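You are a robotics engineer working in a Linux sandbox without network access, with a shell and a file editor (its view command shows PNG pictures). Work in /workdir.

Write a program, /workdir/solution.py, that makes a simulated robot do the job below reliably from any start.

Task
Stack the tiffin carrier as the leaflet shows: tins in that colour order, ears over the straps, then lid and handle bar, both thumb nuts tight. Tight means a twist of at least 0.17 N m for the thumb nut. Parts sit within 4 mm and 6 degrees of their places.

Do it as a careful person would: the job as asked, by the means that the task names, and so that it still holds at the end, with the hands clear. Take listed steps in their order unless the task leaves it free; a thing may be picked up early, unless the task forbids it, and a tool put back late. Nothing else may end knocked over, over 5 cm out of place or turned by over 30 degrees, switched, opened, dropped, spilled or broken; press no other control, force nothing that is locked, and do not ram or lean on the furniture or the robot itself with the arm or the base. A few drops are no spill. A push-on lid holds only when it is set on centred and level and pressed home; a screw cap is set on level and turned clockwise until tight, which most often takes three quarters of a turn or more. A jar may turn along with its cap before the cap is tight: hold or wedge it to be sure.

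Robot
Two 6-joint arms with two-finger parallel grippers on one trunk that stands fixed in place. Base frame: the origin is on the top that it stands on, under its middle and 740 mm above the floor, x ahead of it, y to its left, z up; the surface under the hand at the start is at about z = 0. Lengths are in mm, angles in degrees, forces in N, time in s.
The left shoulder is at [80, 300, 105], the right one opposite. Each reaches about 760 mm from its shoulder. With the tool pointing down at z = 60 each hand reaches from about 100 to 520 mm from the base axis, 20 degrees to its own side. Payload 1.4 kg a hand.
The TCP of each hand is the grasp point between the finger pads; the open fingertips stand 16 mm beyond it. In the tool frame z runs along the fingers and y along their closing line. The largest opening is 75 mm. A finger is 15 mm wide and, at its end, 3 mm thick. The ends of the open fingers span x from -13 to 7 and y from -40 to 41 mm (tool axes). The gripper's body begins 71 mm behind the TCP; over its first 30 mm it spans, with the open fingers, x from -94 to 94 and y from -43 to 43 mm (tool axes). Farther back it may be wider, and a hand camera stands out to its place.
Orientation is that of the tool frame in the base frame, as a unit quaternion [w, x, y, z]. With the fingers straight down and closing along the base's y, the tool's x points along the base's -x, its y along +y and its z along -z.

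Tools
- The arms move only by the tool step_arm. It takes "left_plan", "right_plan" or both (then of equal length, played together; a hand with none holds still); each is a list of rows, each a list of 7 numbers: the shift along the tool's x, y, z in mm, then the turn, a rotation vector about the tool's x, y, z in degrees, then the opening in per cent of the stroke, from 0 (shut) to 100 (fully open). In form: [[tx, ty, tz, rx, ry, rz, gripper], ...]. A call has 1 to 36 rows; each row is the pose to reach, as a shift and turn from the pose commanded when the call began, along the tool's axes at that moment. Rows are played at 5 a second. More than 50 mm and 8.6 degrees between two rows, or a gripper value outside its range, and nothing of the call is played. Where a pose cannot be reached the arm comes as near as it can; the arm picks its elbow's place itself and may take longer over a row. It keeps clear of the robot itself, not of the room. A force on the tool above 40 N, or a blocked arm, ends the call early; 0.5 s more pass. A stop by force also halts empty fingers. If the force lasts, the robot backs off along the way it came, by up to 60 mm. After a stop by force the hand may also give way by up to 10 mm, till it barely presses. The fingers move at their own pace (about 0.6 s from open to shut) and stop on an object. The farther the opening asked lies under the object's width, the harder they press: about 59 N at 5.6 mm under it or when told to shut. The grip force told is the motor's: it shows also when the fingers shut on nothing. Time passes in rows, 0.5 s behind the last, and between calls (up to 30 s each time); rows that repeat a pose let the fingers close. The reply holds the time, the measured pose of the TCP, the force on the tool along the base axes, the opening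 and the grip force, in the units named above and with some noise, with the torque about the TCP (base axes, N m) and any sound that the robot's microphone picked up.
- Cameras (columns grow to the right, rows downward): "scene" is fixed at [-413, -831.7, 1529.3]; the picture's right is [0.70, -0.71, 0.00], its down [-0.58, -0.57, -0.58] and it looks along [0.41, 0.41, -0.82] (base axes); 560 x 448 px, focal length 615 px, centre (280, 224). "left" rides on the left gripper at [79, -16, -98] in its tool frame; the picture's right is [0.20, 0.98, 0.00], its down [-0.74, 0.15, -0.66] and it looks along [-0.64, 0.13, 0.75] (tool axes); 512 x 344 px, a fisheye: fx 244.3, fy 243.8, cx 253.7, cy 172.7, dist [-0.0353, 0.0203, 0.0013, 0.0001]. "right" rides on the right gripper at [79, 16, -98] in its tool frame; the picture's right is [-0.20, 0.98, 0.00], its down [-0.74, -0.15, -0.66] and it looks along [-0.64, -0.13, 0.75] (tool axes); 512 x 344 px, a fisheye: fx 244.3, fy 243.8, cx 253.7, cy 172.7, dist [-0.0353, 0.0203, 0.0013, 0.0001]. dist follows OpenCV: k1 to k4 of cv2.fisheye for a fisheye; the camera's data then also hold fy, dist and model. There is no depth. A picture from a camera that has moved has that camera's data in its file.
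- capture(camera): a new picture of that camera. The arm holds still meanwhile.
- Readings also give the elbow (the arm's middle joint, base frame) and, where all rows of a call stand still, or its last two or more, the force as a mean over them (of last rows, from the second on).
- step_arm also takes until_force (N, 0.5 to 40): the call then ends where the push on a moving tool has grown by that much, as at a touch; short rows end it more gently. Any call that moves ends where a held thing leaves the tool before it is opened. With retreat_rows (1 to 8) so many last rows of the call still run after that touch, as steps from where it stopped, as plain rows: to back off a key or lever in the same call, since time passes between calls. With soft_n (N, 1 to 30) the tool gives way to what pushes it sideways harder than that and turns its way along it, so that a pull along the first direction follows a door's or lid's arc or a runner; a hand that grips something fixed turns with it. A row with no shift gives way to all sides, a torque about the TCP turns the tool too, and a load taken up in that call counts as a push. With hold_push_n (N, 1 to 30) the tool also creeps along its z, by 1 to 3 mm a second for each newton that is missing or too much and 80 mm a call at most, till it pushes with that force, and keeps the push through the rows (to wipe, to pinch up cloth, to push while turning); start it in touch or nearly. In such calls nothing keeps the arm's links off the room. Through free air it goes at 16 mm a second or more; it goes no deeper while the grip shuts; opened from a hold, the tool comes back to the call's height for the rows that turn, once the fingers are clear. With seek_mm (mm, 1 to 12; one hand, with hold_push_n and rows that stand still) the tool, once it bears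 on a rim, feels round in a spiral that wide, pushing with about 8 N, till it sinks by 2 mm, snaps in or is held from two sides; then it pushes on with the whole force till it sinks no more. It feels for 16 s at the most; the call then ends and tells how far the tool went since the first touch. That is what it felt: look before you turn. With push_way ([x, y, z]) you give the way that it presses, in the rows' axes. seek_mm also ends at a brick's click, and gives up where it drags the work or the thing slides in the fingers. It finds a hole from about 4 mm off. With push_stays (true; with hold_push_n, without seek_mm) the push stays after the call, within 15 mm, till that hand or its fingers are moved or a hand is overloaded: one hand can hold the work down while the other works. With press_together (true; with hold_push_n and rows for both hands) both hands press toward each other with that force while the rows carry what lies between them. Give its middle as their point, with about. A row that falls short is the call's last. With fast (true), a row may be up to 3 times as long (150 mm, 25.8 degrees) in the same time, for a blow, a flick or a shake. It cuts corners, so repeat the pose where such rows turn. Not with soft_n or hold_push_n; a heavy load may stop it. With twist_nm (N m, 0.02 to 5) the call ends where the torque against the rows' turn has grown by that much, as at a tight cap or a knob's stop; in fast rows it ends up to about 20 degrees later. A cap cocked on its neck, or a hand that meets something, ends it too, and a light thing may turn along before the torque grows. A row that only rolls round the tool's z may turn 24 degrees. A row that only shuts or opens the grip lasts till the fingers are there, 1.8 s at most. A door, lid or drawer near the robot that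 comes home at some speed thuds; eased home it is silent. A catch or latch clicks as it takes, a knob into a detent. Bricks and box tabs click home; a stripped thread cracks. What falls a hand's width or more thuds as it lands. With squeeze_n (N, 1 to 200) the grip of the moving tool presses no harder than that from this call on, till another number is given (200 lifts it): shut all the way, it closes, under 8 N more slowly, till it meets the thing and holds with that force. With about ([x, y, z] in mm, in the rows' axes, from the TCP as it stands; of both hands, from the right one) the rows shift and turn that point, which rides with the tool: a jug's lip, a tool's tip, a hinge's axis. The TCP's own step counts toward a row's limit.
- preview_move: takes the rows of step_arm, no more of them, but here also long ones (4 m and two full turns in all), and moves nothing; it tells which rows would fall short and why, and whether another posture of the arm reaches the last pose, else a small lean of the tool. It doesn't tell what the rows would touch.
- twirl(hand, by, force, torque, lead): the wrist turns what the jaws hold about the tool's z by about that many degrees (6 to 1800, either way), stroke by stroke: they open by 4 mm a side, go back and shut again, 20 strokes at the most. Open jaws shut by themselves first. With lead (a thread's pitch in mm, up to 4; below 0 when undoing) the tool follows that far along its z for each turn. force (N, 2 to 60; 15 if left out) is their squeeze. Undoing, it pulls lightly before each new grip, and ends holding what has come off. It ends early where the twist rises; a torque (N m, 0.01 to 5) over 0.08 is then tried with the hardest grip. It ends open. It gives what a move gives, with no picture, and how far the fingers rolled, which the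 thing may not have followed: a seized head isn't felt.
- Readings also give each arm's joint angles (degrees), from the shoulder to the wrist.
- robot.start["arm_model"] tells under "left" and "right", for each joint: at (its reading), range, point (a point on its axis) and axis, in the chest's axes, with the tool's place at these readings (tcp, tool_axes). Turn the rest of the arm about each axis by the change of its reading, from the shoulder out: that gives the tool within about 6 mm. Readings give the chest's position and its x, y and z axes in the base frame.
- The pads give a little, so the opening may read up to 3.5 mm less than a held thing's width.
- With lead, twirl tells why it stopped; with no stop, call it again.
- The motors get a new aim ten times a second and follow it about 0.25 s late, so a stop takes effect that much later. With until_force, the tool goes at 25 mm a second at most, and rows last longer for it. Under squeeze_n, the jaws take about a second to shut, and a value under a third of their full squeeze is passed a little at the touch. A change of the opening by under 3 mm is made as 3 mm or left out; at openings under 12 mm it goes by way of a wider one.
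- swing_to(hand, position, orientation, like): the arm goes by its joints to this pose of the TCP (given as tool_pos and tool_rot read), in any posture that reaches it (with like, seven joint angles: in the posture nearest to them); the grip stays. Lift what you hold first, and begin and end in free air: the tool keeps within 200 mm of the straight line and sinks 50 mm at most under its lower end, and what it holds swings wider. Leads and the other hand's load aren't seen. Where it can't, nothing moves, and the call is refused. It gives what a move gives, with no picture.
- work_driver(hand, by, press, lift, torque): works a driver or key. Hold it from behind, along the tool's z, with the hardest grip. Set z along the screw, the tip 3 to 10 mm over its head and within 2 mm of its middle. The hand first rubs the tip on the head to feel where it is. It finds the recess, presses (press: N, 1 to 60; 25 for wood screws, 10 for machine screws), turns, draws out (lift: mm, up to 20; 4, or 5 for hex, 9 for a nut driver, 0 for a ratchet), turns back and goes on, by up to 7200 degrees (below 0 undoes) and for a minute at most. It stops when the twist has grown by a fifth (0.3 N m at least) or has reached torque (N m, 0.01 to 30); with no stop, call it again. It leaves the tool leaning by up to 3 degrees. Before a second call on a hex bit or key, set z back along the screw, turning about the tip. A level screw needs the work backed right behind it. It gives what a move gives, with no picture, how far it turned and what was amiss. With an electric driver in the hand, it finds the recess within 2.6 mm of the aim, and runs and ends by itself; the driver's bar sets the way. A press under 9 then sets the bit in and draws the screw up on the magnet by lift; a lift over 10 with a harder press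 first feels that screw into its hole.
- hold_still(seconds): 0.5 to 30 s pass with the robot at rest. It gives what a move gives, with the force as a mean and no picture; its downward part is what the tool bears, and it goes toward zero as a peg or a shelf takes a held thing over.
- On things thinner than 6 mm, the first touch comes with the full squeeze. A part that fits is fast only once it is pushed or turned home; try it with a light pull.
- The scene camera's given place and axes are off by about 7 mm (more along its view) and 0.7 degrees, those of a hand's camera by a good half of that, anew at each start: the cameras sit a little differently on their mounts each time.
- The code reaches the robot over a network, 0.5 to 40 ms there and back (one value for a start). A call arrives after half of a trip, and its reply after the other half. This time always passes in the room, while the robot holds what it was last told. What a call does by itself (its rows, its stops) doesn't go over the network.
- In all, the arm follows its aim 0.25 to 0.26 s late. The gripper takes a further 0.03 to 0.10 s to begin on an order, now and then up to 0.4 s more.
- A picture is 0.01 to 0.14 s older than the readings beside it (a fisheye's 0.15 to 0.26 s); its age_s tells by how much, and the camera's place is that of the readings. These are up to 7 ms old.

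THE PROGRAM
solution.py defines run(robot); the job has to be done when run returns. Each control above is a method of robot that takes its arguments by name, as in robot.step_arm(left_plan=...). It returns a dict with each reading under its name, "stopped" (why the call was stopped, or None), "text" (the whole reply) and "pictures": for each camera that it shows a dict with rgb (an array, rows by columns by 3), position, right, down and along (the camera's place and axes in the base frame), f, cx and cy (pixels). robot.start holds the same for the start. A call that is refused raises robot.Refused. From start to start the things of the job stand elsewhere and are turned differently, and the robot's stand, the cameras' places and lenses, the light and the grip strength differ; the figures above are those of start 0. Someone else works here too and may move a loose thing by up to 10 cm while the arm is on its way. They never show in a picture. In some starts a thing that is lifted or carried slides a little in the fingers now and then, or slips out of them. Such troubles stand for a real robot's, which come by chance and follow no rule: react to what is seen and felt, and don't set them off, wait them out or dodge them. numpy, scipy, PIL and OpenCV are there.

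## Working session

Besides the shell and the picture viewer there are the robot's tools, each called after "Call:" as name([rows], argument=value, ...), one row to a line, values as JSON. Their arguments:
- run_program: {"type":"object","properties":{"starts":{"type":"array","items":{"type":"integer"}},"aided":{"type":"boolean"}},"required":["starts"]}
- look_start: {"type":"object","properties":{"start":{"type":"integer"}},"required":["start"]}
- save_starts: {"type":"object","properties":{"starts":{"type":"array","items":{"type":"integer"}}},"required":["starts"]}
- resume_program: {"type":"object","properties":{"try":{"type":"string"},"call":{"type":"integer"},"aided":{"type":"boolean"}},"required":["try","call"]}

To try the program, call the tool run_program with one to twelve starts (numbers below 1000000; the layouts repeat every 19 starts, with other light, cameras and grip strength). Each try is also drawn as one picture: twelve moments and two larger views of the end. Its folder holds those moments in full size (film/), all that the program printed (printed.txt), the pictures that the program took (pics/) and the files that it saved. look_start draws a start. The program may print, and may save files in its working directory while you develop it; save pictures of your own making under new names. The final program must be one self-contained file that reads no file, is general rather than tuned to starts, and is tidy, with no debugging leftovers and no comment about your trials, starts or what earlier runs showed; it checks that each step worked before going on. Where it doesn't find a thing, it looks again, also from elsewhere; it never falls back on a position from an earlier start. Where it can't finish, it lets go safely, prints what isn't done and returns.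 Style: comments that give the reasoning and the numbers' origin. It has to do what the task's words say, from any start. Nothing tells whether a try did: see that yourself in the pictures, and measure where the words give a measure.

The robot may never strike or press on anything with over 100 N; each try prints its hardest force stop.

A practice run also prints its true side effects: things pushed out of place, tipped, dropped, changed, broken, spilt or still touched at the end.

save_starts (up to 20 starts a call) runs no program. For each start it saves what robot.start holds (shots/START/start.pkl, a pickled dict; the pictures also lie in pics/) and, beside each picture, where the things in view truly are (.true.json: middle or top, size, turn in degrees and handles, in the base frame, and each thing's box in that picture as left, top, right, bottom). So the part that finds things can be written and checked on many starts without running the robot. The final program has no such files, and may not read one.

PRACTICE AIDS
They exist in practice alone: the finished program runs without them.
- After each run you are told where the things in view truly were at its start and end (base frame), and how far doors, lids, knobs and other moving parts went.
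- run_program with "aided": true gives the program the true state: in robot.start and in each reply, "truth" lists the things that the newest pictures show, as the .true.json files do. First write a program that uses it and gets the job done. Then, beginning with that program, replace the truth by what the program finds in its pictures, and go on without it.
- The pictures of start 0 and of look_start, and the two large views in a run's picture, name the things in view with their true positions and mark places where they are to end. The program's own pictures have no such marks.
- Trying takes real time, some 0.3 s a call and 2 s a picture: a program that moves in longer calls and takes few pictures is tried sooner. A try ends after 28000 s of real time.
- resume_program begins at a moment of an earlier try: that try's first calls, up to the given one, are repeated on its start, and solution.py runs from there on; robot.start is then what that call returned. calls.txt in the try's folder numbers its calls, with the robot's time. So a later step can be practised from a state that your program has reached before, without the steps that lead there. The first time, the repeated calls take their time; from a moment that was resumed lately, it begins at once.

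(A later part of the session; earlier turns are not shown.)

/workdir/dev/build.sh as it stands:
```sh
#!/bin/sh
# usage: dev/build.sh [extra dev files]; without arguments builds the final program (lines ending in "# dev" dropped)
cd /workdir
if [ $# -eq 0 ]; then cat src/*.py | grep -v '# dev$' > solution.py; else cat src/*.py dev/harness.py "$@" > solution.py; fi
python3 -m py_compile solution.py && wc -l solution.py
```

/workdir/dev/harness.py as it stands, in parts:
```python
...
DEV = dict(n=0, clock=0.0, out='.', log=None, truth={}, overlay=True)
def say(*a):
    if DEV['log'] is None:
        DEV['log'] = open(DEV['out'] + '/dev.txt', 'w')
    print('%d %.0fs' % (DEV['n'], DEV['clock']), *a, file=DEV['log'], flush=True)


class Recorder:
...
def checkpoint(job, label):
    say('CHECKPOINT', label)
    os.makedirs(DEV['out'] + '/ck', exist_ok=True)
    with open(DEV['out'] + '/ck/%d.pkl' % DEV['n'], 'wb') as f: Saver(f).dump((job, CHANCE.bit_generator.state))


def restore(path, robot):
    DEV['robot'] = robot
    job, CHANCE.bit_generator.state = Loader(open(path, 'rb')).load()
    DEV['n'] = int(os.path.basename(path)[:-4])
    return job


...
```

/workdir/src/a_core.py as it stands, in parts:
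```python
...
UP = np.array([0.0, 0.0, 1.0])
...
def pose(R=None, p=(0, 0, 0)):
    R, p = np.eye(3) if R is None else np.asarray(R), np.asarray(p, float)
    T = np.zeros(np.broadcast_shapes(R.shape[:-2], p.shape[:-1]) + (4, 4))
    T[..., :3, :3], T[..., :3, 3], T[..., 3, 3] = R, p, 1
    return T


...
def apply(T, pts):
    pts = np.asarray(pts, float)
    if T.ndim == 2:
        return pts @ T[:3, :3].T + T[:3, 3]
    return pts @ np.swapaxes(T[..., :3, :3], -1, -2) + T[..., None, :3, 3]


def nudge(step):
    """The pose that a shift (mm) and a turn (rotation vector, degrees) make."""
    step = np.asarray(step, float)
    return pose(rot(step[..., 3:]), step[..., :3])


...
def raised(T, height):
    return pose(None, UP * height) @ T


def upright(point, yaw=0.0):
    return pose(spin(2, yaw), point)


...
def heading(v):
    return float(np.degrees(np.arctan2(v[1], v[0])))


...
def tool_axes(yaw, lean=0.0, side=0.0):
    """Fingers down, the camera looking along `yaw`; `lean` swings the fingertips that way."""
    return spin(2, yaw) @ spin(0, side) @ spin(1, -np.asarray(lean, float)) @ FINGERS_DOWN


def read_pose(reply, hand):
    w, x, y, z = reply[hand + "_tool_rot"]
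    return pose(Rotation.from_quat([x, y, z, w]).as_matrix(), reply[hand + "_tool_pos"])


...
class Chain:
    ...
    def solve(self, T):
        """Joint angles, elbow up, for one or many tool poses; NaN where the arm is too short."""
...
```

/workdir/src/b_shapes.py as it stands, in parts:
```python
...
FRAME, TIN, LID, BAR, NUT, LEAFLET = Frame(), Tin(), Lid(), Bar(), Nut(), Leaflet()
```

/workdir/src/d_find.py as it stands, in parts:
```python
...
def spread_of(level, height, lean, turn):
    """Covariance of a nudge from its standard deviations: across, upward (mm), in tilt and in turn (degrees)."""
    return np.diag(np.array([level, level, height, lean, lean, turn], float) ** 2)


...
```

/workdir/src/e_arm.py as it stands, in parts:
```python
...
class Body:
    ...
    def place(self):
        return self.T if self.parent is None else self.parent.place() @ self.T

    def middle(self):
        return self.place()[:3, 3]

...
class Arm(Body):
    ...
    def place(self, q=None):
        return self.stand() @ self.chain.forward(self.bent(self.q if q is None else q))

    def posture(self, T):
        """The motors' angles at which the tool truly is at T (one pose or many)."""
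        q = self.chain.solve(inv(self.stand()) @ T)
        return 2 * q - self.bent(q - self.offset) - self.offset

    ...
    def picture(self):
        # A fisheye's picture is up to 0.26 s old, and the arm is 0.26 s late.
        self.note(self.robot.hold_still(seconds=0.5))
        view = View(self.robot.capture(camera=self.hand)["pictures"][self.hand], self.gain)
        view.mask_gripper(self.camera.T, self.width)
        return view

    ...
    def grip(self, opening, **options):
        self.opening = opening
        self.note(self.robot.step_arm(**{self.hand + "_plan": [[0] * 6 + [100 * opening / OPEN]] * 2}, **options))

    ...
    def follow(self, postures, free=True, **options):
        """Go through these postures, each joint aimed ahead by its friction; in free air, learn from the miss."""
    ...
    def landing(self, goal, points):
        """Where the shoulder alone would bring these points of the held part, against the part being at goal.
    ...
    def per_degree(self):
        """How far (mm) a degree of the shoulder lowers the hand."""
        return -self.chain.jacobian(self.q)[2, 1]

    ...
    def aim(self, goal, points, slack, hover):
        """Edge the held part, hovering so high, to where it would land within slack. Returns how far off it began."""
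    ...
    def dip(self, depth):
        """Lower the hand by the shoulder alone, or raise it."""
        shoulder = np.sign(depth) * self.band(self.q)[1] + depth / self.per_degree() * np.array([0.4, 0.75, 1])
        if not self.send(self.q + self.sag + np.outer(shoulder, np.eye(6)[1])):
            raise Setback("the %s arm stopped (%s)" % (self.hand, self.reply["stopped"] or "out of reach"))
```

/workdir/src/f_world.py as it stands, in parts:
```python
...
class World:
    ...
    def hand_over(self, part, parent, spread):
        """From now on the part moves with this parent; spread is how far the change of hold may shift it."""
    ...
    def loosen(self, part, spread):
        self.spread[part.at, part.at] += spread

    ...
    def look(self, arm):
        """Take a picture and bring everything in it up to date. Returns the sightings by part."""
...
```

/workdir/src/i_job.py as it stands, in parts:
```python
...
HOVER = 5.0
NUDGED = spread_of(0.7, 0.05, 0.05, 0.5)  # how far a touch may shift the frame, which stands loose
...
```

```bash
cd /workdir; cut -c1-220 runs/016_start3/dev.txt | tail -n +10 | head -n -11
```

```text
441 433s look l 0.2 nut8:0.89/42/5 nut7:0.95/66/2 fra4:0.86/37/3 lea5:1.00/36/2 | 
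443 436s settle 1 [ 0.71 -0.53  0.76  0.09  0.19  0.06]
444 437s closed thumb nut 23.4 52.9 [-0.22  0.51  0.25 -0.17  0.07 -0.06]
447 439s look l 0.2 nut7:1.00/35/1 nut8:0.86/35/3 fra4:0.86/35/3 lea5:1.00/37/1 | tin0:0.55/20/-1
447 439s in hand [-0.46  0.65  0.74 -0.22 -0.04 -0.01] [1.02 0.58 1.08 1.21 0.91 0.49] sag [ 0.00  0.03 -0.10  0.07  0.02  0.00]
447 439s best l 917 room 11.7 margin 45.0 cost 0.0 [-51.00  -2.00  28.00 -47.00  -1.00  -3.00]
450 443s look l 0.1 nut7:0.96/36/0 lea5:0.95/20/1 | 
454 449s set down [263.03  68.17   8.68] 0.01777468153537498
456 450s look l 0.1 tin0:0.71/22/3 nut7:0.91/66/2 | 
457 453s best r 55 room 13.1 margin 12.9 cost 1.3 [ 16.00   0.00  -2.00 -15.00  30.00  57.00]
457 453s best r 73 room 13.0 margin 14.2 cost 1.7 [ 15.00  -2.00   0.00 -18.00  31.00  56.00]
460 460s look r 0.9 tin0:0.89/36/1 nut7:0.98/64/0 | lid3:0.53/34/-1 nut7:0.03/66/-1 bar6:0.53/28/-1 fra4:0.47/59/-1 nut8:0.50/73/-1
460 460s best r 53 room 13.1 margin 12.7 cost 1.4 [ 16.00   0.00  -2.00 -15.00  30.00  58.00]
463 464s look r 0.3 lid3:0.64/26/10 tin0:0.74/25/17 nut7:0.93/66/6 lea5:1.00/23/2 | bar6:0.36/37/-1 fra4:0.47/99/-1
465 466s settle 1 [-0.41 -0.05  0.60  0.20 -0.10  0.06]
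466 467s closed thumb nut 22.2 53.0 [ 0.31  0.16 -0.40 -0.20  0.10 -0.06]
469 470s look r 0.4 lid3:0.67/25/2 tin0:0.77/28/12 nut7:0.89/26/9 lea5:0.95/18/4 | bar6:0.39/36/-1 fra4:0.47/99/-1
469 470s in hand [-3.17 -1.15  1.66  1.21 -0.18  0.01] [1.06 0.72 0.71 0.99 0.72 0.48] sag [ 0.00 -0.08  0.04 -0.11 -0.02  0.00]
472 474s look r 0.3 lid3:0.90/49/8 tin1:0.93/42/3 tin2:0.85/32/2 nut7:0.89/26/10 fra4:0.64/64/9 lea5:0.98/40/7 | bar6:0.54/66/-1
472 474s TRUTH  [('tiffin ca', [404.0, -134.0, 86.0], -159.0, 0, {}), ('thumb nut', [364.0, 258.0, 11.0], -27.0, 49, {}), ('thumb nut', [341.0, -159.0, 196.0], 4.0, 1, {})]
472 474s CHECKPOINT above
474 475s look r 0.4 lid3:0.84/49/5 tin1:0.94/32/3 tin2:0.88/32/2 nut7:0.90/28/2 fra4:0.77/64/6 lea5:0.98/40/4 | bar6:0.55/67/-1
477 478s look r 0.5 lid3:0.77/41/14 tin1:1.00/32/4 tin2:0.81/30/10 nut7:0.96/26/1 fra4:0.77/66/4 lea5:0.98/40/4 | bar6:0.59/64/-1
481 481s aim [3.7, 1.1, 1.3, 1.4, 0.4] h 6.4
483 482s look r 0.5 lid3:0.85/45/5 tin1:0.97/38/4 tin2:0.91/33/5 nut7:0.87/28/2 fra4:0.73/64/6 lea5:0.98/41/3 | bar6:0.60/65/-1
485 484s aim [1.1, 1.6, 0.3] h 6.3
486 485s dipped [-0.34 -0.40  1.58] [-2.0, 0.2, 2.1]
488 486s look r 0.5 lid3:0.82/38/3 tin1:0.97/32/6 tin2:0.87/29/4 nut7:0.80/28/1 fra4:0.82/62/4 lea5:0.97/38/4 | bar6:0.52/62/-1
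488 486s   seen [-0.45 -0.87  1.82]
488 486s TRUTH  [('tiffin ca', [404.0, -134.0, 86.0], -159.0, 0, {}), ('thumb nut', [364.0, 258.0, 11.0], -27.0, 49, {}), ('thumb nut', [341.0, -157.0, 180.0], 5.0, 1, {})]
488 486s CHECKPOINT dipped
491 489s look r 0.4 lid3:0.83/39/5 tin1:0.97/32/3 tin2:0.86/33/5 nut7:0.90/28/0 fra4:0.69/68/3 lea5:0.98/40/2 | bar6:0.56/62/-1
495 492s aim [2.2, 2.0, 1.4, 1.1, 0.4] h 3.8
497 493s look r 0.4 lid3:0.81/40/7 tin1:1.00/32/3 tin2:0.82/31/4 nut7:0.90/27/0 lea5:0.98/41/1 | bar6:0.58/63/-1 fra4:0.45/67/-1
498 494s aim [2.2, 0.5] h 3.8
500 495s look r 0.5 lid3:0.78/39/5 tin1:1.00/36/2 tin2:0.85/32/4 nut7:0.86/27/0 fra4:0.68/64/5 lea5:0.98/41/2 | bar6:0.53/64/-1
500 495s aim [0.3] h 3.9
501 497s dipped [-0.53 -0.88  1.84] [-3.7, -1.5, 2.3]
503 498s look r 0.6 lid3:0.80/38/2 tin1:1.00/36/4 tin2:0.86/33/4 nut7:0.87/29/0 fra4:0.78/58/5 lea5:1.00/37/4 | bar6:0.56/62/-1
503 498s   seen [-0.48  0.14  1.99]
503 498s TRUTH  [('tiffin ca', [404.0, -134.0, 86.0], -159.0, 0, {}), ('thumb nut', [364.0, 258.0, 11.0], -27.0, 49, {}), ('thumb nut', [341.0, -156.0, 180.0], 5.0, 0, {})]
503 498s CHECKPOINT dipped
506 501s look r 0.4 lid3:0.78/39/4 tin1:0.95/42/2 tin2:0.88/30/5 nut7:0.87/29/0 fra4:0.80/62/2 lea5:1.00/40/2 | bar6:0.55/65/-1
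507 502s aim [1.9, 0.7] h 3.1
509 503s look r 0.8 lid3:0.78/39/3 tin1:0.97/35/8 tin2:0.88/30/4 nut7:0.90/28/0 bar6:0.61/65/6 fra4:0.79/66/4 lea5:0.95/41/1 | 
509 503s aim [0.6] h 3.1
510 505s dipped [-0.10  0.94  1.91] [-2.3, -1.2, 2.2]
512 506s look r 0.3 lid3:0.85/38/2 tin1:1.00/35/2 tin2:0.86/33/4 nut7:0.87/28/0 fra4:0.82/62/3 lea5:1.00/40/4 | bar6:0.52/59/-1
512 506s   seen [-0.38 -0.30  2.04]
512 506s TRUTH  [('tiffin ca', [404.0, -134.0, 86.0], -159.0, 0, {}), ('thumb nut', [364.0, 258.0, 11.0], -27.0, 49, {}), ('thumb nut', [341.0, -156.0, 180.0], 6.0, 0, {})]
512 506s CHECKPOINT dipped
515 508s look r 0.3 lid3:0.85/38/2 tin1:0.91/33/3 tin2:0.88/31/4 nut7:0.87/28/0 fra4:0.74/68/4 lea5:0.98/41/1 | bar6:0.59/62/-1
516 509s aim [1.9, 0.8] h 3.6
518 510s look r 0.2 lid3:0.90/39/3 tin1:1.00/37/2 tin2:0.85/32/3 nut7:0.90/27/0 fra4:0.67/68/2 lea5:0.98/41/1 | bar6:0.57/63/-1
518 510s aim [0.5] h 3.6
519 512s dipped [ 0.51 -0.22  1.79] [-2.3, -0.5, 3.8]
521 513s look r 0.3 lid3:0.81/40/3 tin1:0.98/41/2 tin2:0.81/30/3 nut7:0.83/28/0 fra4:0.76/61/2 lea5:0.98/40/4 | bar6:0.57/63/-1
521 513s   seen [0.14 0.26 2.02]
521 513s TRUTH  [('tiffin ca', [404.0, -134.0, 86.0], -159.0, 0, {}), ('thumb nut', [364.0, 258.0, 11.0], -27.0, 49, {}), ('thumb nut', [341.0, -155.0, 180.0], 6.0, 0, {})]
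521 513s CHECKPOINT dipped
524 515s look r 0.2 lid3:0.88/39/2 tin1:1.00/41/1 tin2:0.86/33/3 nut7:0.90/28/0 fra4:0.82/68/2 lea5:0.93/41/1 | bar6:0.60/63/-1
525 516s aim [3.1, 0.7] h 3.0
527 517s look r 0.3 lid3:0.90/39/2 tin1:0.98/41/2 tin2:0.82/31/3 nut7:0.87/28/0 bar6:0.60/61/2 fra4:0.71/65/1 lea5:0.98/40/2 | 
527 517s aim [0.7] h 3.0
528 519s dipped [-0.99  0.34  1.89] [-2.1, -0.2, 3.1]
530 520s look r 0.4 lid3:0.85/39/3 tin1:0.93/42/2 tin2:0.88/30/2 nut7:0.87/28/0 fra4:0.67/66/2 lea5:1.00/38/3 | bar6:0.57/61/-1
530 520s   seen [-1.06  0.23  1.98]
530 520s TRUTH  [('tiffin ca', [404.0, -134.0, 86.0], -159.0, 0, {}), ('thumb nut', [364.0, 258.0, 11.0], -27.0, 49, {}), ('thumb nut', [340.0, -156.0, 180.0], 6.0, 0, {})]
530 520s CHECKPOINT dipped
533 522s look r 0.4 lid3:0.81/40/3 tin1:0.98/42/1 tin2:0.85/31/2 nut7:0.87/28/0 fra4:0.65/63/3 lea5:1.00/38/2 | bar6:0.54/61/-1
535 524s aim [2.4, 1.3, 0.9] h 2.9
537 525s look r 0.3 lid3:0.88/38/2 tin1:0.98/39/2 tin2:0.86/33/2 nut7:0.90/29/0 fra4:0.78/63/3 lea5:0.95/40/0 | bar6:0.59/61/-1
540 528s aim [1.2, 1.1, 1.1, 0.9] h 2.9
541 529s dipped [ 0.15 -0.77  1.96] [-3.6, -0.6, 1.6]
543 530s look r 0.4 lid3:0.90/38/1 tin1:1.00/39/2 tin2:0.88/32/2 nut7:0.90/28/0 bar6:0.61/59/2 fra4:0.75/60/4 lea5:0.95/39/3 | 
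543 530s   seen [-0.46 -0.86  2.22]
543 530s TRUTH  [('tiffin ca', [404.0, -134.0, 86.0], -159.0, 0, {}), ('thumb nut', [364.0, 258.0, 11.0], -27.0, 49, {}), ('thumb nut', [341.0, -156.0, 180.0], 7.0, 0, {})]
543 530s CHECKPOINT dipped
546 532s look r 0.6 lid3:0.85/39/2 tin1:1.00/40/1 tin2:0.86/33/2 nut7:0.90/29/0 fra4:0.88/66/1 lea5:0.95/39/1 | bar6:0.60/60/-1
548 534s aim [3.9, 2.0, 0.9] h 3.9
550 535s look r 0.3 lid3:0.90/38/0 tin1:0.98/39/5 tin2:0.88/30/1 nut7:0.93/28/0 bar6:0.60/61/4 fra4:0.65/68/3 lea5:1.00/39/2 | 
552 537s aim [1.5, 1.5, 0.8] h 4.0
553 538s dipped [-0.15  0.69  2.10] [-2.6, -0.7, 2.9]
555 539s look r 0.4 lid3:0.85/38/2 tin1:1.00/40/3 tin2:0.85/32/2 nut7:0.87/28/0 bar6:0.62/63/1 fra4:0.83/65/2 lea5:1.00/39/3 | 
555 539s   seen [-0.42  1.16  2.10]
555 539s TRUTH  [('tiffin ca', [404.0, -134.0, 86.0], -159.0, 0, {}), ('thumb nut', [364.0, 258.0, 11.0], -27.0, 49, {}), ('thumb nut', [340.0, -155.0, 180.0], 8.0, 1, {})]
555 539s CHECKPOINT dipped
558 542s look r 0.4 lid3:0.85/38/0 tin1:1.00/38/2 tin2:0.89/33/1 nut7:0.87/29/0 bar6:0.61/62/1 fra4:0.74/64/2 lea5:1.00/39/1 | 
559 543s aim [3.2, 0.8] h 3.8
561 544s look r 0.4 lid3:0.83/39/2 tin1:0.98/41/1 tin2:0.83/33/3 nut7:0.93/28/0 bar6:0.65/63/1 fra4:0.79/69/2 lea5:1.00/40/1 | 
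567 549s aim [1.7, 1.2, 3.0, 1.8, 1.5, 1.9, 0.7] h 3.4
569 550s look r 0.3 lid3:0.85/39/3 tin1:0.98/39/1 tin2:0.81/30/1 nut7:0.94/29/0 bar6:0.61/60/0 fra4:0.71/66/2 lea5:1.00/40/1 | 
569 550s aim [0.9] h 3.5
570 551s dipped [-0.81 -1.04  1.96] [-4.3, -1.7, 1.3]
572 552s look r 0.3 lid3:0.92/37/0 tin1:0.98/39/2 tin2:0.84/30/1 nut7:0.87/28/0 bar6:0.62/58/2 fra4:0.61/64/3 lea5:1.00/39/3 | 
572 552s   seen [-0.97 -0.94  2.09]
572 552s TRUTH  [('tiffin ca', [404.0, -134.0, 86.0], -159.0, 0, {}), ('thumb nut', [364.0, 258.0, 11.0], -27.0, 49, {}), ('thumb nut', [341.0, -157.0, 180.0], 8.0, 0, {})]
572 552s CHECKPOINT dipped
573 554s Traceback (most recent call last):
  File "solution.py", line 1915, in run
    job.mate(raised(job.seat, 10), [[0, 0, 0]], (0.5, 0.5))
    ~~~~~~~~^^^^^^^^^^^^^^^^^^^^^^^^^^^^^^^^^^^^^^^^^^^^^^^
  File "solution.py", line 1738, in mate
    raise Setback("the %s doesn't go on" % arm.held.name)
<run_path>.Setback: the thumb nut doesn't go on
```

```bash
cd /workdir && rm -f /tmp/a.jpg; python3 - <<'E'
import cv2,numpy as np
ims=[cv2.imread(f'runs/016_start3/ov/{c:04d}.jpg') for c in (483,488)]
cv2.imwrite('/tmp/a.jpg',np.hstack([ims[0],cv2.resize(ims[1][270:614,350:700],None,fx=2,fy=2,interpolation=cv2.INTER_CUBIC)]))
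E
```

```text
(no output)
```

View /tmp/a.jpg

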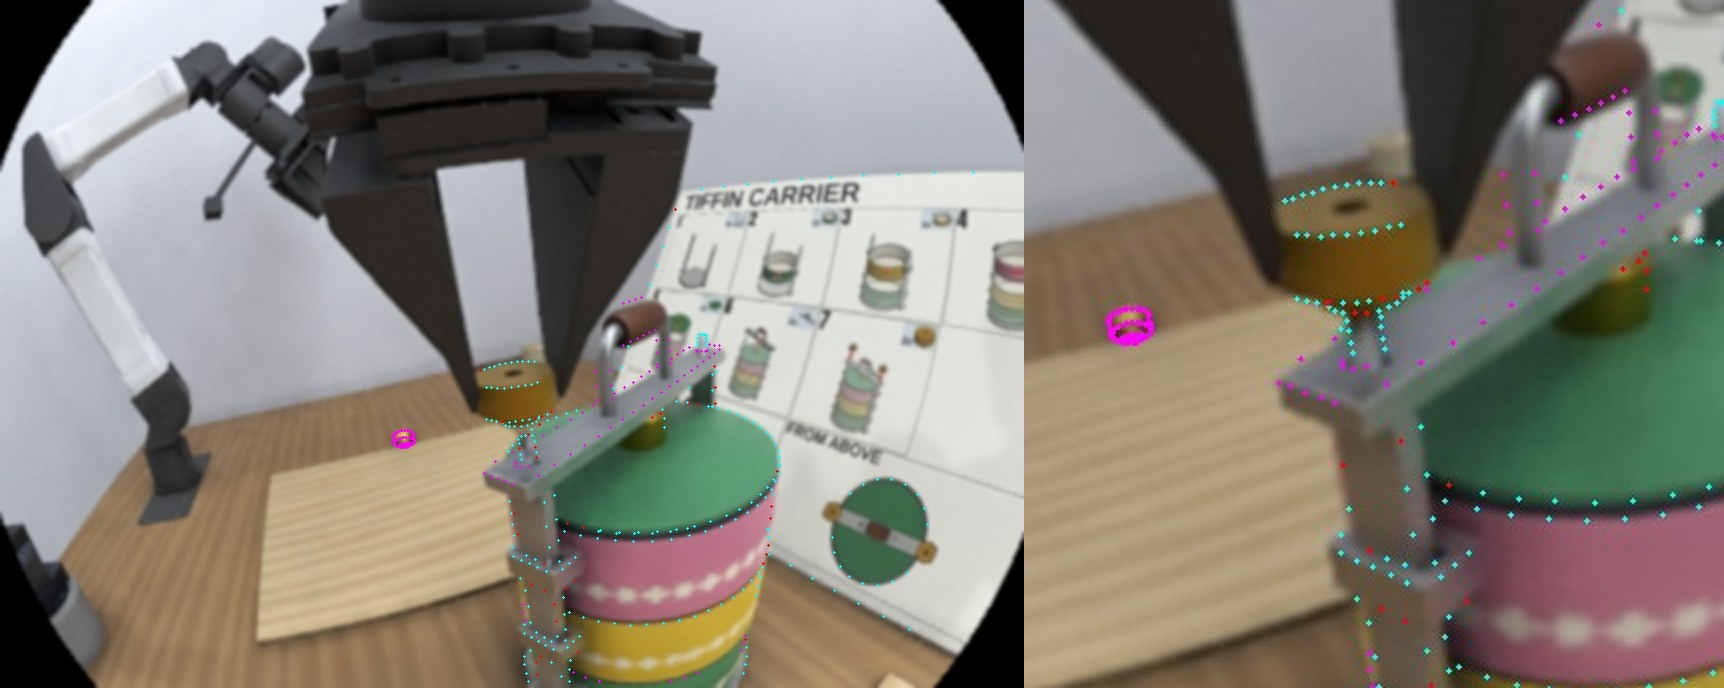

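```bash
cd /workdir && cat >> dev/harness.py <<'E'


def nut_truth(label=''):
    say('TRUTH', label, [(t['name'][:5], t['centre'], t['yaw'], t['tilt'], *[(k, v) for k, v in t.items() if k not in ('name', 'centre', 'yaw', 'tilt', 'size', 'foot_top_z')]) for t in DEV['truth'] if t['name'] in ('thumb nut', 'handle bar') and t['centre'][2] > 100])


def feel(arm, label=''):
    r = arm.reply
    say(label, 'F', r[arm.hand + '_contact_force'], 'T', r[arm.hand + '_torque'], 'Tz %.3f' % (read_pose(r, arm.hand)[:3, 2] @ r[arm.hand + '_torque']), 'w', arm.width, r[arm.hand + '_finger_force'], 'q', arm.q.round(0).astype(int), r['stopped'] or '')
E
cat > dev/y4.py <<'E'

def run(robot):
    robot = Recorder(robot)
    job = restore(open('/workdir/dev/resume.txt').read().strip(), robot)
    world, arm = job.world, job.right
    nut = arm.held
    try:
        p, T0 = nut.middle(), arm.place()
        def at(a, z): return upright(p + z * UP, a) @ upright(-p) @ T0
        for a in range(0, -100, -25):
            arm.follow(arm.posture(np.array([at(b, -3) for b in np.linspace(a, a - 25, 5)[1:]])), free=False)
            feel(arm, 'turned %d' % (a - 25)); say('   dev', nut.middle() - p)
            arm.picture(); nut_truth()
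        arm.follow(arm.posture(np.array([at(-100, 2)])), free=False); feel(arm, 'pull'); arm.picture(); nut_truth()
        arm.follow(arm.posture(np.array([at(-100, -1)])), free=False)
        arm.grip(40); world.look(arm); nut_truth('open')
        job.p, job.T0 = p, T0
        checkpoint(job, 'open')
    except Exception:
        say(traceback.format_exc()[-600:])
E
sed -i '1,4d' dev/y3.py
echo /workdir/runs/016_start3/ck/488.pkl > dev/resume.txt; dev/build.sh dev/y4.py; head -3 runs/016_start3/calls.txt; tail -1 runs/016_start3/calls.txt
```

```text
1920 solution.py
1 0.8 s swing_to
2 3.5 s step_arm
3 4.2 s swing_to
573 553.5 s step_arm
```

Call:
resume_program(try="016_start3", call=488, aided=true)

```text
start 3: the program ran to its end; ended at 500 s after 19 calls; force stops 0; side effects: none; picture: runs/017_start3/film.png
truly, at the start (base frame, mm): tiffin carrier frame middle [404.0, -134.0, 86.0], turned -159.0 degrees; tiffin tin middle [410.0, -384.0, 31.0], turned 92.0 degrees; tiffin tin middle [251.0, 63.0, 31.0], turned -180.0 degrees; tiffin tin middle [411.0, 49.0, 31.0], turned -91.0 degrees; tiffin lid middle [232.0, -312.0, 22.0], turned 95.0 degrees; handle bar middle [339.0, 166.0, 30.0], turned -1.0 degrees; thumb nut middle [364.0, 258.0, 11.0], turned -27.0 degrees; thumb nut middle [430.0, 207.0, 15.0], turned -3.0 degrees; parts board middle [346.0, -338.0, 4.0], turned -90.0 degrees; parts board middle [338.0, 111.0, 4.0], turned -91.0 degrees; face towel middle [451.0, -558.0, 24.0], its own corners [[440.0, -492.0, 18.0], [481.0, -569.0, 3.0], [481.0, -497.0, 22.0], [351.0, -653.0, 4.0]], 24% lying open; tiffin carrier leaflet middle [626.0, -95.0, 133.0], turned -90.0 degrees
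truly, at the end (base frame, mm): tiffin carrier frame middle [404.0, -134.0, 86.0], turned -159.0 degrees; tiffin tin middle [404.0, -134.0, 31.0], turned -159.0 degrees; tiffin tin middle [404.0, -134.0, 72.0], turned -159.0 degrees; tiffin tin middle [405.0, -134.0, 113.0], turned -158.0 degrees; tiffin lid middle [405.0, -133.0, 143.0], turned 160.0 degrees; handle bar middle [404.0, -134.0, 179.0], turned 21.0 degrees; thumb nut middle [364.0, 258.0, 11.0], turned -27.0 degrees; thumb nut middle [551.0, -337.0, 12.0], turned 132.0 degrees; parts board middle [346.0, -338.0, 4.0], turned -90.0 degrees; tiffin carrier leaflet middle [627.0, -95.0, 133.0], turned -90.0 degrees; parts board middle [338.0, 111.0, 4.0], turned -91.0 degrees; face towel middle [451.0, -558.0, 24.0], its own corners [[440.0, -492.0, 18.0], [481.0, -569.0, 3.0], [481.0, -497.0, 22.0], [351.0, -653.0, 4.0]], 24% lying open
```

```bash
cd /workdir; cut -c1-200 runs/017_start3/dev.txt
```

```text
489 488s turned -25 F [0.9, -2.5, 6.1] T [0.02, 0.1, 0.08] Tz -0.016 w 22.2 53.1 q [ 20  -8  12 -33  17  29] 
489 488s    dev [ 2.68  1.77 -0.20]
491 488s TRUTH  [('handl', [404.0, -134.0, 179.0], 21.0, 0), ('thumb', [346.0, -157.0, 180.0], -20.0, 2)]
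492 490s turned -50 F [2.7, -0.2, 2.9] T [-0.03, 0.07, 0.1] Tz -0.082 w 22.2 52.6 q [ 26 -11  14 -37  -1   4] 
492 490s    dev [2.65 1.60 0.12]
494 491s TRUTH  [('handl', [404.0, -134.0, 179.0], 21.0, 0), ('thumb', [347.0, -159.0, 180.0], -45.0, 1)]
495 492s turned -75 F [-0.8, -2.4, -1.4] T [0.04, -0.03, 0.11] Tz -0.068 w 22.2 53.2 q [ 32  -8  11 -33 -19 -22] 
495 492s    dev [1.93 0.87 0.32]
497 493s TRUTH  [('handl', [404.0, -134.0, 179.0], 21.0, 0), ('thumb', [347.0, -161.0, 180.0], -70.0, 1)]
498 495s turned -100 F [-2.1, -4.5, -4.5] T [0.08, -0.04, 0.04] Tz 0.019 w 22.2 52.7 q [ 35   0   2 -19 -32 -50] 
498 495s    dev [ 2.78  0.75 -2.24]
500 496s TRUTH  [('handl', [404.0, -134.0, 179.0], 21.0, 0), ('thumb', [347.0, -163.0, 177.0], -95.0, 1)]
501 496s pull F [0.0, -0.3, -2.1] T [0.01, -0.09, 0.02] Tz 0.015 w 22.2 53.2 q [ 35   0   2 -18 -32 -50] 
503 497s TRUTH  [('handl', [404.0, -134.0, 179.0], 21.0, 0), ('thumb', [346.0, -163.0, 180.0], -95.0, 0)]
505 499s NOTE step_arm {'heard': 'thud'}
507 500s look r 0.4 lid3:0.72/41/10 tin1:0.97/28/9 tin2:0.86/20/4 bar6:0.66/60/6 fra4:0.72/58/1 lea5:1.00/29/10 | nut7:0.06/61/-1
507 500s TRUTH open [('handl', [404.0, -134.0, 179.0], 21.0, 0)]
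507 500s CHECKPOINT open
```

```bash
cd /workdir && cat > dev/y4.py <<'E'

def run(robot):
    robot = Recorder(robot)
    job = restore(open('/workdir/dev/resume.txt').read().strip(), robot)
    world, arm = job.world, job.right
    nut = arm.held
    try:
        goal0 = world.frame.place() @ raised(job.seat, 12); pts = np.zeros((1, 3))
        for off in ([-1, -1.5], [-1, -2.5], [-1, -3.5], [-0.3, -2.5], [-1.7, -2.5]):
            arm.dip(-6)
            goal = upright([*off, 0]) @ goal0
            arm.aim(goal, pts, (0.4, 0.4), HOVER)
            arm.picture(); nut_truth('hover')
            arm.dip(arm.landing(goal, pts)[0] * arm.per_degree() + 4.5)
            feel(arm, str(off)); say('   at', nut.middle() - goal0[:3, 3])
            arm.picture(); nut_truth(); checkpoint(job, 'dip')
    except Exception:
        say(traceback.format_exc()[-600:])
E
dev/build.sh dev/y4.py
```

```text
1918 solution.py
```

Call:
resume_program(try="016_start3", call=488, aided=true)

```text
start 3: the program ran to its end; ended at 523 s after 51 calls; force stops 0; side effects: tiffin nut1 is still touched; picture: runs/018_start3/film.png
truly, at the start (base frame, mm): tiffin carrier frame middle [404.0, -134.0, 86.0], turned -159.0 degrees; tiffin tin middle [410.0, -384.0, 31.0], turned 92.0 degrees; tiffin tin middle [251.0, 63.0, 31.0], turned -180.0 degrees; tiffin tin middle [411.0, 49.0, 31.0], turned -91.0 degrees; tiffin lid middle [232.0, -312.0, 22.0], turned 95.0 degrees; handle bar middle [339.0, 166.0, 30.0], turned -1.0 degrees; thumb nut middle [364.0, 258.0, 11.0], turned -27.0 degrees; thumb nut middle [430.0, 207.0, 15.0], turned -3.0 degrees; parts board middle [346.0, -338.0, 4.0], turned -90.0 degrees; parts board middle [338.0, 111.0, 4.0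], turned -91.0 degrees; face towel middle [451.0, -558.0, 24.0], its own corners [[440.0, -492.0, 18.0], [481.0, -569.0, 3.0], [481.0, -497.0, 22.0], [351.0, -653.0, 4.0]], 24% lying open; tiffin carrier leaflet middle [626.0, -95.0, 133.0], turned -90.0 degrees
truly, at the end (base frame, mm): tiffin carrier frame middle [404.0, -134.0, 86.0], turned -159.0 degrees; tiffin tin middle [404.0, -134.0, 31.0], turned -159.0 degrees; tiffin tin middle [405.0, -134.0, 72.0], turned -159.0 degrees; tiffin tin middle [405.0, -134.0, 113.0], turned -158.0 degrees; tiffin lid middle [405.0, -133.0, 143.0], turned 160.0 degrees; handle bar middle [404.0, -133.0, 179.0], turned 21.0 degrees; thumb nut middle [364.0, 258.0, 11.0], turned -27.0 degrees; thumb nut middle [340.0, -159.0, 175.0], turned 6.0 degrees; parts board middle [346.0, -338.0, 4.0], turned -90.0 degrees; tiffin carrier leaflet middle [626.0, -95.0, 133.0], turned -90.0 degrees; parts board middle [338.0, 111.0, 4.0], turned -91.0 degrees; face towel middle [451.0, -558.0, 24.0], its own corners [[440.0, -492.0, 18.0], [481.0, -569.0, 3.0], [481.0, -497.0, 22.0], [351.0, -653.0, 4.0]], 24% lying open
```

```bash
cd /workdir; cut -c1-200 runs/018_start3/dev.txt
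```

```text
493 490s aim [2.7, 2.0, 1.0, 1.9, 0.8] h 3.2
495 491s TRUTH hover [('handl', [404.0, -134.0, 179.0], 21.0, 0), ('thumb', [340.0, -158.0, 183.0], 5.0, 1)]
496 492s [-1, -1.5] F [-2.9, -0.9, 0.2] T [0.01, 0.01, -0.01] Tz 0.015 w 22.2 53.0 q [ 16  -1   3 -19  30  58] 
496 492s    at [-1.31 -0.58 -0.12]
498 493s TRUTH  [('handl', [404.0, -134.0, 179.0], 21.0, 0), ('thumb', [340.0, -157.0, 180.0], 5.0, 0)]
498 493s CHECKPOINT dip
503 497s aim [3.1, 3.4, 1.1, 1.0, 0.9] h 2.9
505 498s TRUTH hover [('handl', [404.0, -134.0, 179.0], 21.0, 0), ('thumb', [339.0, -158.0, 183.0], 5.0, 1)]
506 500s [-1, -2.5] F [-3.3, -1.1, 0.7] T [0.08, -0.05, 0.07] Tz -0.078 w 22.2 52.7 q [ 16   0   3 -19  30  58] 
506 500s    at [-1.31 -1.49 -0.51]
508 500s TRUTH  [('handl', [404.0, -134.0, 179.0], 21.0, 0), ('thumb', [340.0, -158.0, 179.0], 5.0, 0)]
508 500s CHECKPOINT dip
510 502s aim [4.9, 1.0] h 2.9
512 503s TRUTH hover [('handl', [404.0, -134.0, 179.0], 21.0, 0), ('thumb', [340.0, -160.0, 183.0], 5.0, 1)]
513 504s [-1, -3.5] F [-0.3, -0.9, 0.3] T [0.04, -0.03, 0.02] Tz -0.029 w 22.2 53.4 q [ 17   0   3 -18  29  58] 
513 504s    at [-1.73 -2.34 -3.93]
515 506s TRUTH  [('handl', [404.0, -134.0, 179.0], 21.0, 0), ('thumb', [340.0, -159.0, 176.0], 5.0, 1)]
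515 506s CHECKPOINT dip
517 508s aim [5.4, 0.6] h 3.2
519 509s TRUTH hover [('handl', [404.0, -134.0, 179.0], 21.0, 0), ('thumb', [340.0, -159.0, 183.0], 6.0, 1)]
520 510s [-0.3, -2.5] F [-3.9, -0.1, 1.6] T [-0.04, -0.01, 0.06] Tz -0.060 w 22.2 53.1 q [ 17   0   2 -18  29  58] 
520 510s    at [-0.07 -2.52 -0.03]
522 511s TRUTH  [('handl', [404.0, -134.0, 179.0], 21.0, 0), ('thumb', [341.0, -159.0, 180.0], 6.0, 1)]
522 511s CHECKPOINT dip
534 520s aim [2.7, 3.9, 1.4, 1.5, 3.2, 1.2, 3.2, 3.0, 1.2, 2.0, 1.2, 0.6] h 3.9
536 521s TRUTH hover [('handl', [404.0, -134.0, 179.0], 21.0, 0), ('thumb', [339.0, -159.0, 184.0], 6.0, 1)]
537 522s [-1.7, -2.5] F [-1.9, 0.0, -1.0] T [0.05, -0.05, 0.01] Tz -0.032 w 22.2 53.0 q [ 17   1   2 -17  30  59] 
537 522s    at [-1.54 -2.24 -4.33]
539 523s TRUTH  [('handl', [404.0, -133.0, 179.0], 21.0, 0), ('thumb', [340.0, -159.0, 175.0], 6.0, 1)]
539 523s CHECKPOINT dip
```

```bash
cd /workdir && cat > dev/y4.py <<'E'

def run(robot):
    robot = Recorder(robot)
    job = restore(open('/workdir/dev/resume.txt').read().strip(), robot)
    world, arm = job.world, job.right
    nut = arm.held
    try:
        nut.T = nut.T @ nudge([3.17, 1.15, -1.66, 0, 0, 0]); say('held', nut.T[:3, 3])
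        p0 = nut.middle()
        for _ in range(2):
            arm.dip(3); feel(arm, 'dip'); say('   at', nut.middle() - p0); arm.picture(); nut_truth()
        p, T0 = nut.middle(), arm.place()
        def at(a, z): return upright(p + z * UP, a) @ upright(-p) @ T0
        for a in range(0, -100, -25):
            arm.follow(arm.posture(np.array([at(b, -2) for b in np.linspace(a, a - 25, 5)[1:]])), free=False)
            feel(arm, 'turned %d' % (a - 25)); say('   dev', nut.middle() - p)
            arm.picture(); nut_truth()
        arm.follow(arm.posture(np.array([at(-100, 3)])), free=False); feel(arm, 'pull'); say('   dev', nut.middle() - p); arm.picture(); nut_truth()
        arm.follow(arm.posture(np.array([at(-100, -1)])), free=False)
        arm.grip(40); world.look(arm); nut_truth('open')
        job.p, job.T0 = p, T0
        checkpoint(job, 'open')
    except Exception:
        say(traceback.format_exc()[-600:])
E
echo /workdir/runs/018_start3/ck/539.pkl > dev/resume.txt; dev/build.sh dev/y4.py
```

```text
1924 solution.py
```

Call:
resume_program(try="018_start3", call=539, aided=true)

```text
start 3: the program ran to its end; ended at 541 s after 25 calls; force stops 0; side effects: none; picture: runs/019_start3/film.png
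truly, at the start (base frame, mm): tiffin carrier frame middle [404.0, -134.0, 86.0], turned -159.0 degrees; tiffin tin middle [410.0, -384.0, 31.0], turned 92.0 degrees; tiffin tin middle [251.0, 63.0, 31.0], turned -180.0 degrees; tiffin tin middle [411.0, 49.0, 31.0], turned -91.0 degrees; tiffin lid middle [232.0, -312.0, 22.0], turned 95.0 degrees; handle bar middle [339.0, 166.0, 30.0], turned -1.0 degrees; thumb nut middle [364.0, 258.0, 11.0], turned -27.0 degrees; thumb nut middle [430.0, 207.0, 15.0], turned -3.0 degrees; parts board middle [346.0, -338.0, 4.0], turned -90.0 degrees; parts board middle [338.0, 111.0, 4.0], turned -91.0 degrees; face towel middle [451.0, -558.0, 24.0], its own corners [[440.0, -492.0, 18.0], [481.0, -569.0, 3.0], [481.0, -497.0, 22.0], [351.0, -653.0, 4.0]], 24% lying open; tiffin carrier leaflet middle [626.0, -95.0, 133.0], turned -90.0 degrees
truly, at the end (base frame, mm): tiffin carrier frame middle [404.0, -134.0, 86.0], turned -159.0 degrees; tiffin tin middle [404.0, -134.0, 31.0], turned -159.0 degrees; tiffin tin middle [405.0, -134.0, 72.0], turned -159.0 degrees; tiffin tin middle [404.0, -134.0, 113.0], turned -158.0 degrees; tiffin lid middle [405.0, -133.0, 143.0], turned 160.0 degrees; handle bar middle [404.0, -133.0, 179.0], turned 21.0 degrees; thumb nut middle [364.0, 258.0, 11.0], turned -27.0 degrees; thumb nut middle [340.0, -159.0, 174.0], turned -92.0 degrees; parts board middle [346.0, -338.0, 4.0], turned -90.0 degrees; tiffin carrier leaflet middle [626.0, -95.0, 133.0], turned -90.0 degrees; parts board middle [338.0, 111.0, 4.0], turned -91.0 degrees; face towel middle [451.0, -558.0, 24.0], its own corners [[440.0, -492.0, 18.0], [481.0, -569.0, 3.0], [481.0, -497.0, 22.0], [351.0, -653.0,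 4.0]], 24% lying open
```

```bash
cd /workdir; cut -c1-200 runs/019_start3/dev.txt
```

```text
539 0s held [ 7.90 -1.00 18.08]
540 524s dip F [-2.9, -0.4, -0.6] T [0.13, -0.41, -0.01] Tz -0.202 w 22.2 52.5 q [ 16   1   2 -17  30  59] 
540 524s    at [ 0.71 -0.86 -0.45]
542 525s TRUTH  [('handl', [405.0, -133.0, 179.0], 21.0, 0), ('thumb', [340.0, -159.0, 175.0], 7.0, 0)]
543 526s dip F [-3.4, -1.2, -1.1] T [0.1, -0.33, -0.01] Tz -0.161 w 22.2 52.7 q [ 17   1   2 -17  29  59] 
543 526s    at [ 0.34 -0.47 -0.51]
545 527s TRUTH  [('handl', [405.0, -133.0, 179.0], 21.0, 0), ('thumb', [340.0, -159.0, 175.0], 7.0, 0)]
546 529s turned -25 F [1.3, -0.7, 2.9] T [0.05, -0.22, 0.09] Tz -0.155 w 22.0 53.0 q [ 20  -6  10 -30  17  31] 
546 529s    dev [-1.22  0.22 -0.33]
548 530s TRUTH  [('handl', [404.0, -133.0, 179.0], 21.0, 0), ('thumb', [340.0, -159.0, 175.0], -17.0, 0)]
549 531s turned -50 F [1.4, 2.1, 3.0] T [-0.34, -0.19, 0.05] Tz -0.241 w 22.0 52.9 q [ 26  -9  13 -34   1   5] 
549 531s    dev [-1.03  0.30 -0.13]
551 532s TRUTH  [('handl', [404.0, -133.0, 179.0], 21.0, 0), ('thumb', [340.0, -159.0, 174.0], -42.0, 0)]
552 533s turned -75 F [-1.2, -0.6, -1.6] T [-0.26, -0.16, 0.08] Tz -0.202 w 22.0 53.6 q [ 31  -7  11 -31 -16 -21] 
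552 533s    dev [-1.79  1.07 -0.24]
554 534s TRUTH  [('handl', [404.0, -133.0, 179.0], 21.0, 0), ('thumb', [340.0, -159.0, 174.0], -66.0, 0)]
555 536s turned -100 F [-1.2, -1.1, -1.5] T [-0.21, 0.04, 0.08] Tz -0.177 w 22.0 53.0 q [ 35   0   3 -19 -28 -49] 
555 536s    dev [-2.15  1.67 -0.37]
557 537s TRUTH  [('handl', [404.0, -133.0, 179.0], 21.0, 0), ('thumb', [340.0, -159.0, 174.0], -91.0, 0)]
558 538s pull F [-2.8, -0.4, -4.0] T [-0.13, -0.09, 0.06] Tz -0.089 w 22.0 52.9 q [ 35   0   3 -19 -28 -49] 
558 538s    dev [-1.31  0.27 -0.26]
560 538s TRUTH  [('handl', [404.0, -133.0, 179.0], 21.0, 0), ('thumb', [340.0, -159.0, 174.0], -92.0, 0)]
564 541s look r 0.6 lid3:0.73/39/9 tin1:0.97/27/16 tin2:0.85/18/5 nut7:0.86/61/0M fra4:0.67/52/1 lea5:1.00/35/16 | tin0:0.54/22/-1 bar6:0.52/52/-1
564 541s TRUTH open [('handl', [404.0, -133.0, 179.0], 21.0, 0), ('thumb', [340.0, -159.0, 174.0], -92.0, 0)]
564 541s CHECKPOINT open
```

```bash
cd /workdir && cat > dev/y4.py <<'E'

def run(robot):
    robot = Recorder(robot)
    job = restore(open('/workdir/dev/resume.txt').read().strip(), robot)
    world, arm = job.world, job.right
    nut = arm.held
    try:
        world.hand_over(nut, world.frame, spread_of(1, 1, 1, 0)); arm.sag[:] = 0
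        say(nut.T[:3, 3])
        radial = heading(nut.middle() - arm.chain.base)
        z = 167.5
        def at(a):
            axes = tool_axes(radial + a, 28)
            return pose(axes, apply(world.frame.place(), [job.seat[0, 3], 0, z]) + NUT.MIDDLE - axes @ [1, 0, 12])
        for k in range(14):
            arm.follow(arm.posture(at(np.linspace(-50, 55, 15))), free=False)
            world.loosen(nut, spread_of(0.1, 1, 0.1, 0)); world.loosen(world.frame, NUDGED); world.look(arm); z = nut.T[2, 3]
            nut_truth('z %.1f' % z)
            checkpoint(job, 'open')
            arm.grip(0, squeeze_n=8); feel(arm, 'shut')
            arm.follow(arm.posture(at(np.linspace(55, -55, 15)[1:])), free=False); feel(arm, 'end ')
            say('    lag', (arm.chain.solve(arm.sent) - arm.q))
            arm.grip(36)
    except Exception:
        say(traceback.format_exc()[-600:])
E
echo /workdir/runs/019_start3/ck/564.pkl > dev/resume.txt; dev/build.sh dev/y4.py
```

```text
1925 solution.py
```

Call:
resume_program(try="019_start3", call=564, aided=true)

```text
start 3: the program ran to its end; ended at 704 s after 84 calls; force stops 0; side effects: none; picture: runs/020_start3/film.png
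truly, at the start (base frame, mm): tiffin carrier frame middle [404.0, -134.0, 86.0], turned -159.0 degrees; tiffin tin middle [410.0, -384.0, 31.0], turned 92.0 degrees; tiffin tin middle [251.0, 63.0, 31.0], turned -180.0 degrees; tiffin tin middle [411.0, 49.0, 31.0], turned -91.0 degrees; tiffin lid middle [232.0, -312.0, 22.0], turned 95.0 degrees; handle bar middle [339.0, 166.0, 30.0], turned -1.0 degrees; thumb nut middle [364.0, 258.0, 11.0], turned -27.0 degrees; thumb nut middle [430.0, 207.0, 15.0], turned -3.0 degrees; parts board middle [346.0, -338.0, 4.0], turned -90.0 degrees; parts board middle [338.0, 111.0, 4.0], turned -91.0 degrees; face towel middle [451.0, -558.0, 24.0], its own corners [[440.0, -492.0, 18.0], [481.0, -569.0, 3.0], [481.0, -497.0, 22.0], [351.0, -653.0, 4.0]], 24% lying open; tiffin carrier leaflet middle [626.0, -95.0, 133.0], turned -90.0 degrees
truly, at the end (base frame, mm): tiffin carrier frame middle [405.0, -135.0, 86.0], turned -157.0 degrees; tiffin tin middle [406.0, -135.0, 31.0], turned -157.0 degrees; tiffin tin middle [406.0, -135.0, 72.0], turned -157.0 degrees; tiffin tin middle [406.0, -135.0, 113.0], turned -157.0 degrees; tiffin lid middle [407.0, -134.0, 143.0], turned 162.0 degrees; handle bar middle [406.0, -135.0, 179.0], turned 23.0 degrees; thumb nut middle [364.0, 258.0, 11.0], turned -27.0 degrees; thumb nut middle [342.0, -162.0, 171.0], turned -157.0 degrees; parts board middle [346.0, -338.0, 4.0], turned -90.0 degrees; tiffin carrier leaflet middle [626.0, -95.0, 133.0], turned -90.0 degrees; parts board middle [338.0, 111.0, 4.0], turned -91.0 degrees; face towel middle [451.0, -558.0, 24.0], its own corners [[440.0, -492.0, 18.0], [481.0, -569.0, 3.0], [481.0, -497.0, 22.0], [351.0, -653.0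, 4.0]], 24% lying open
```

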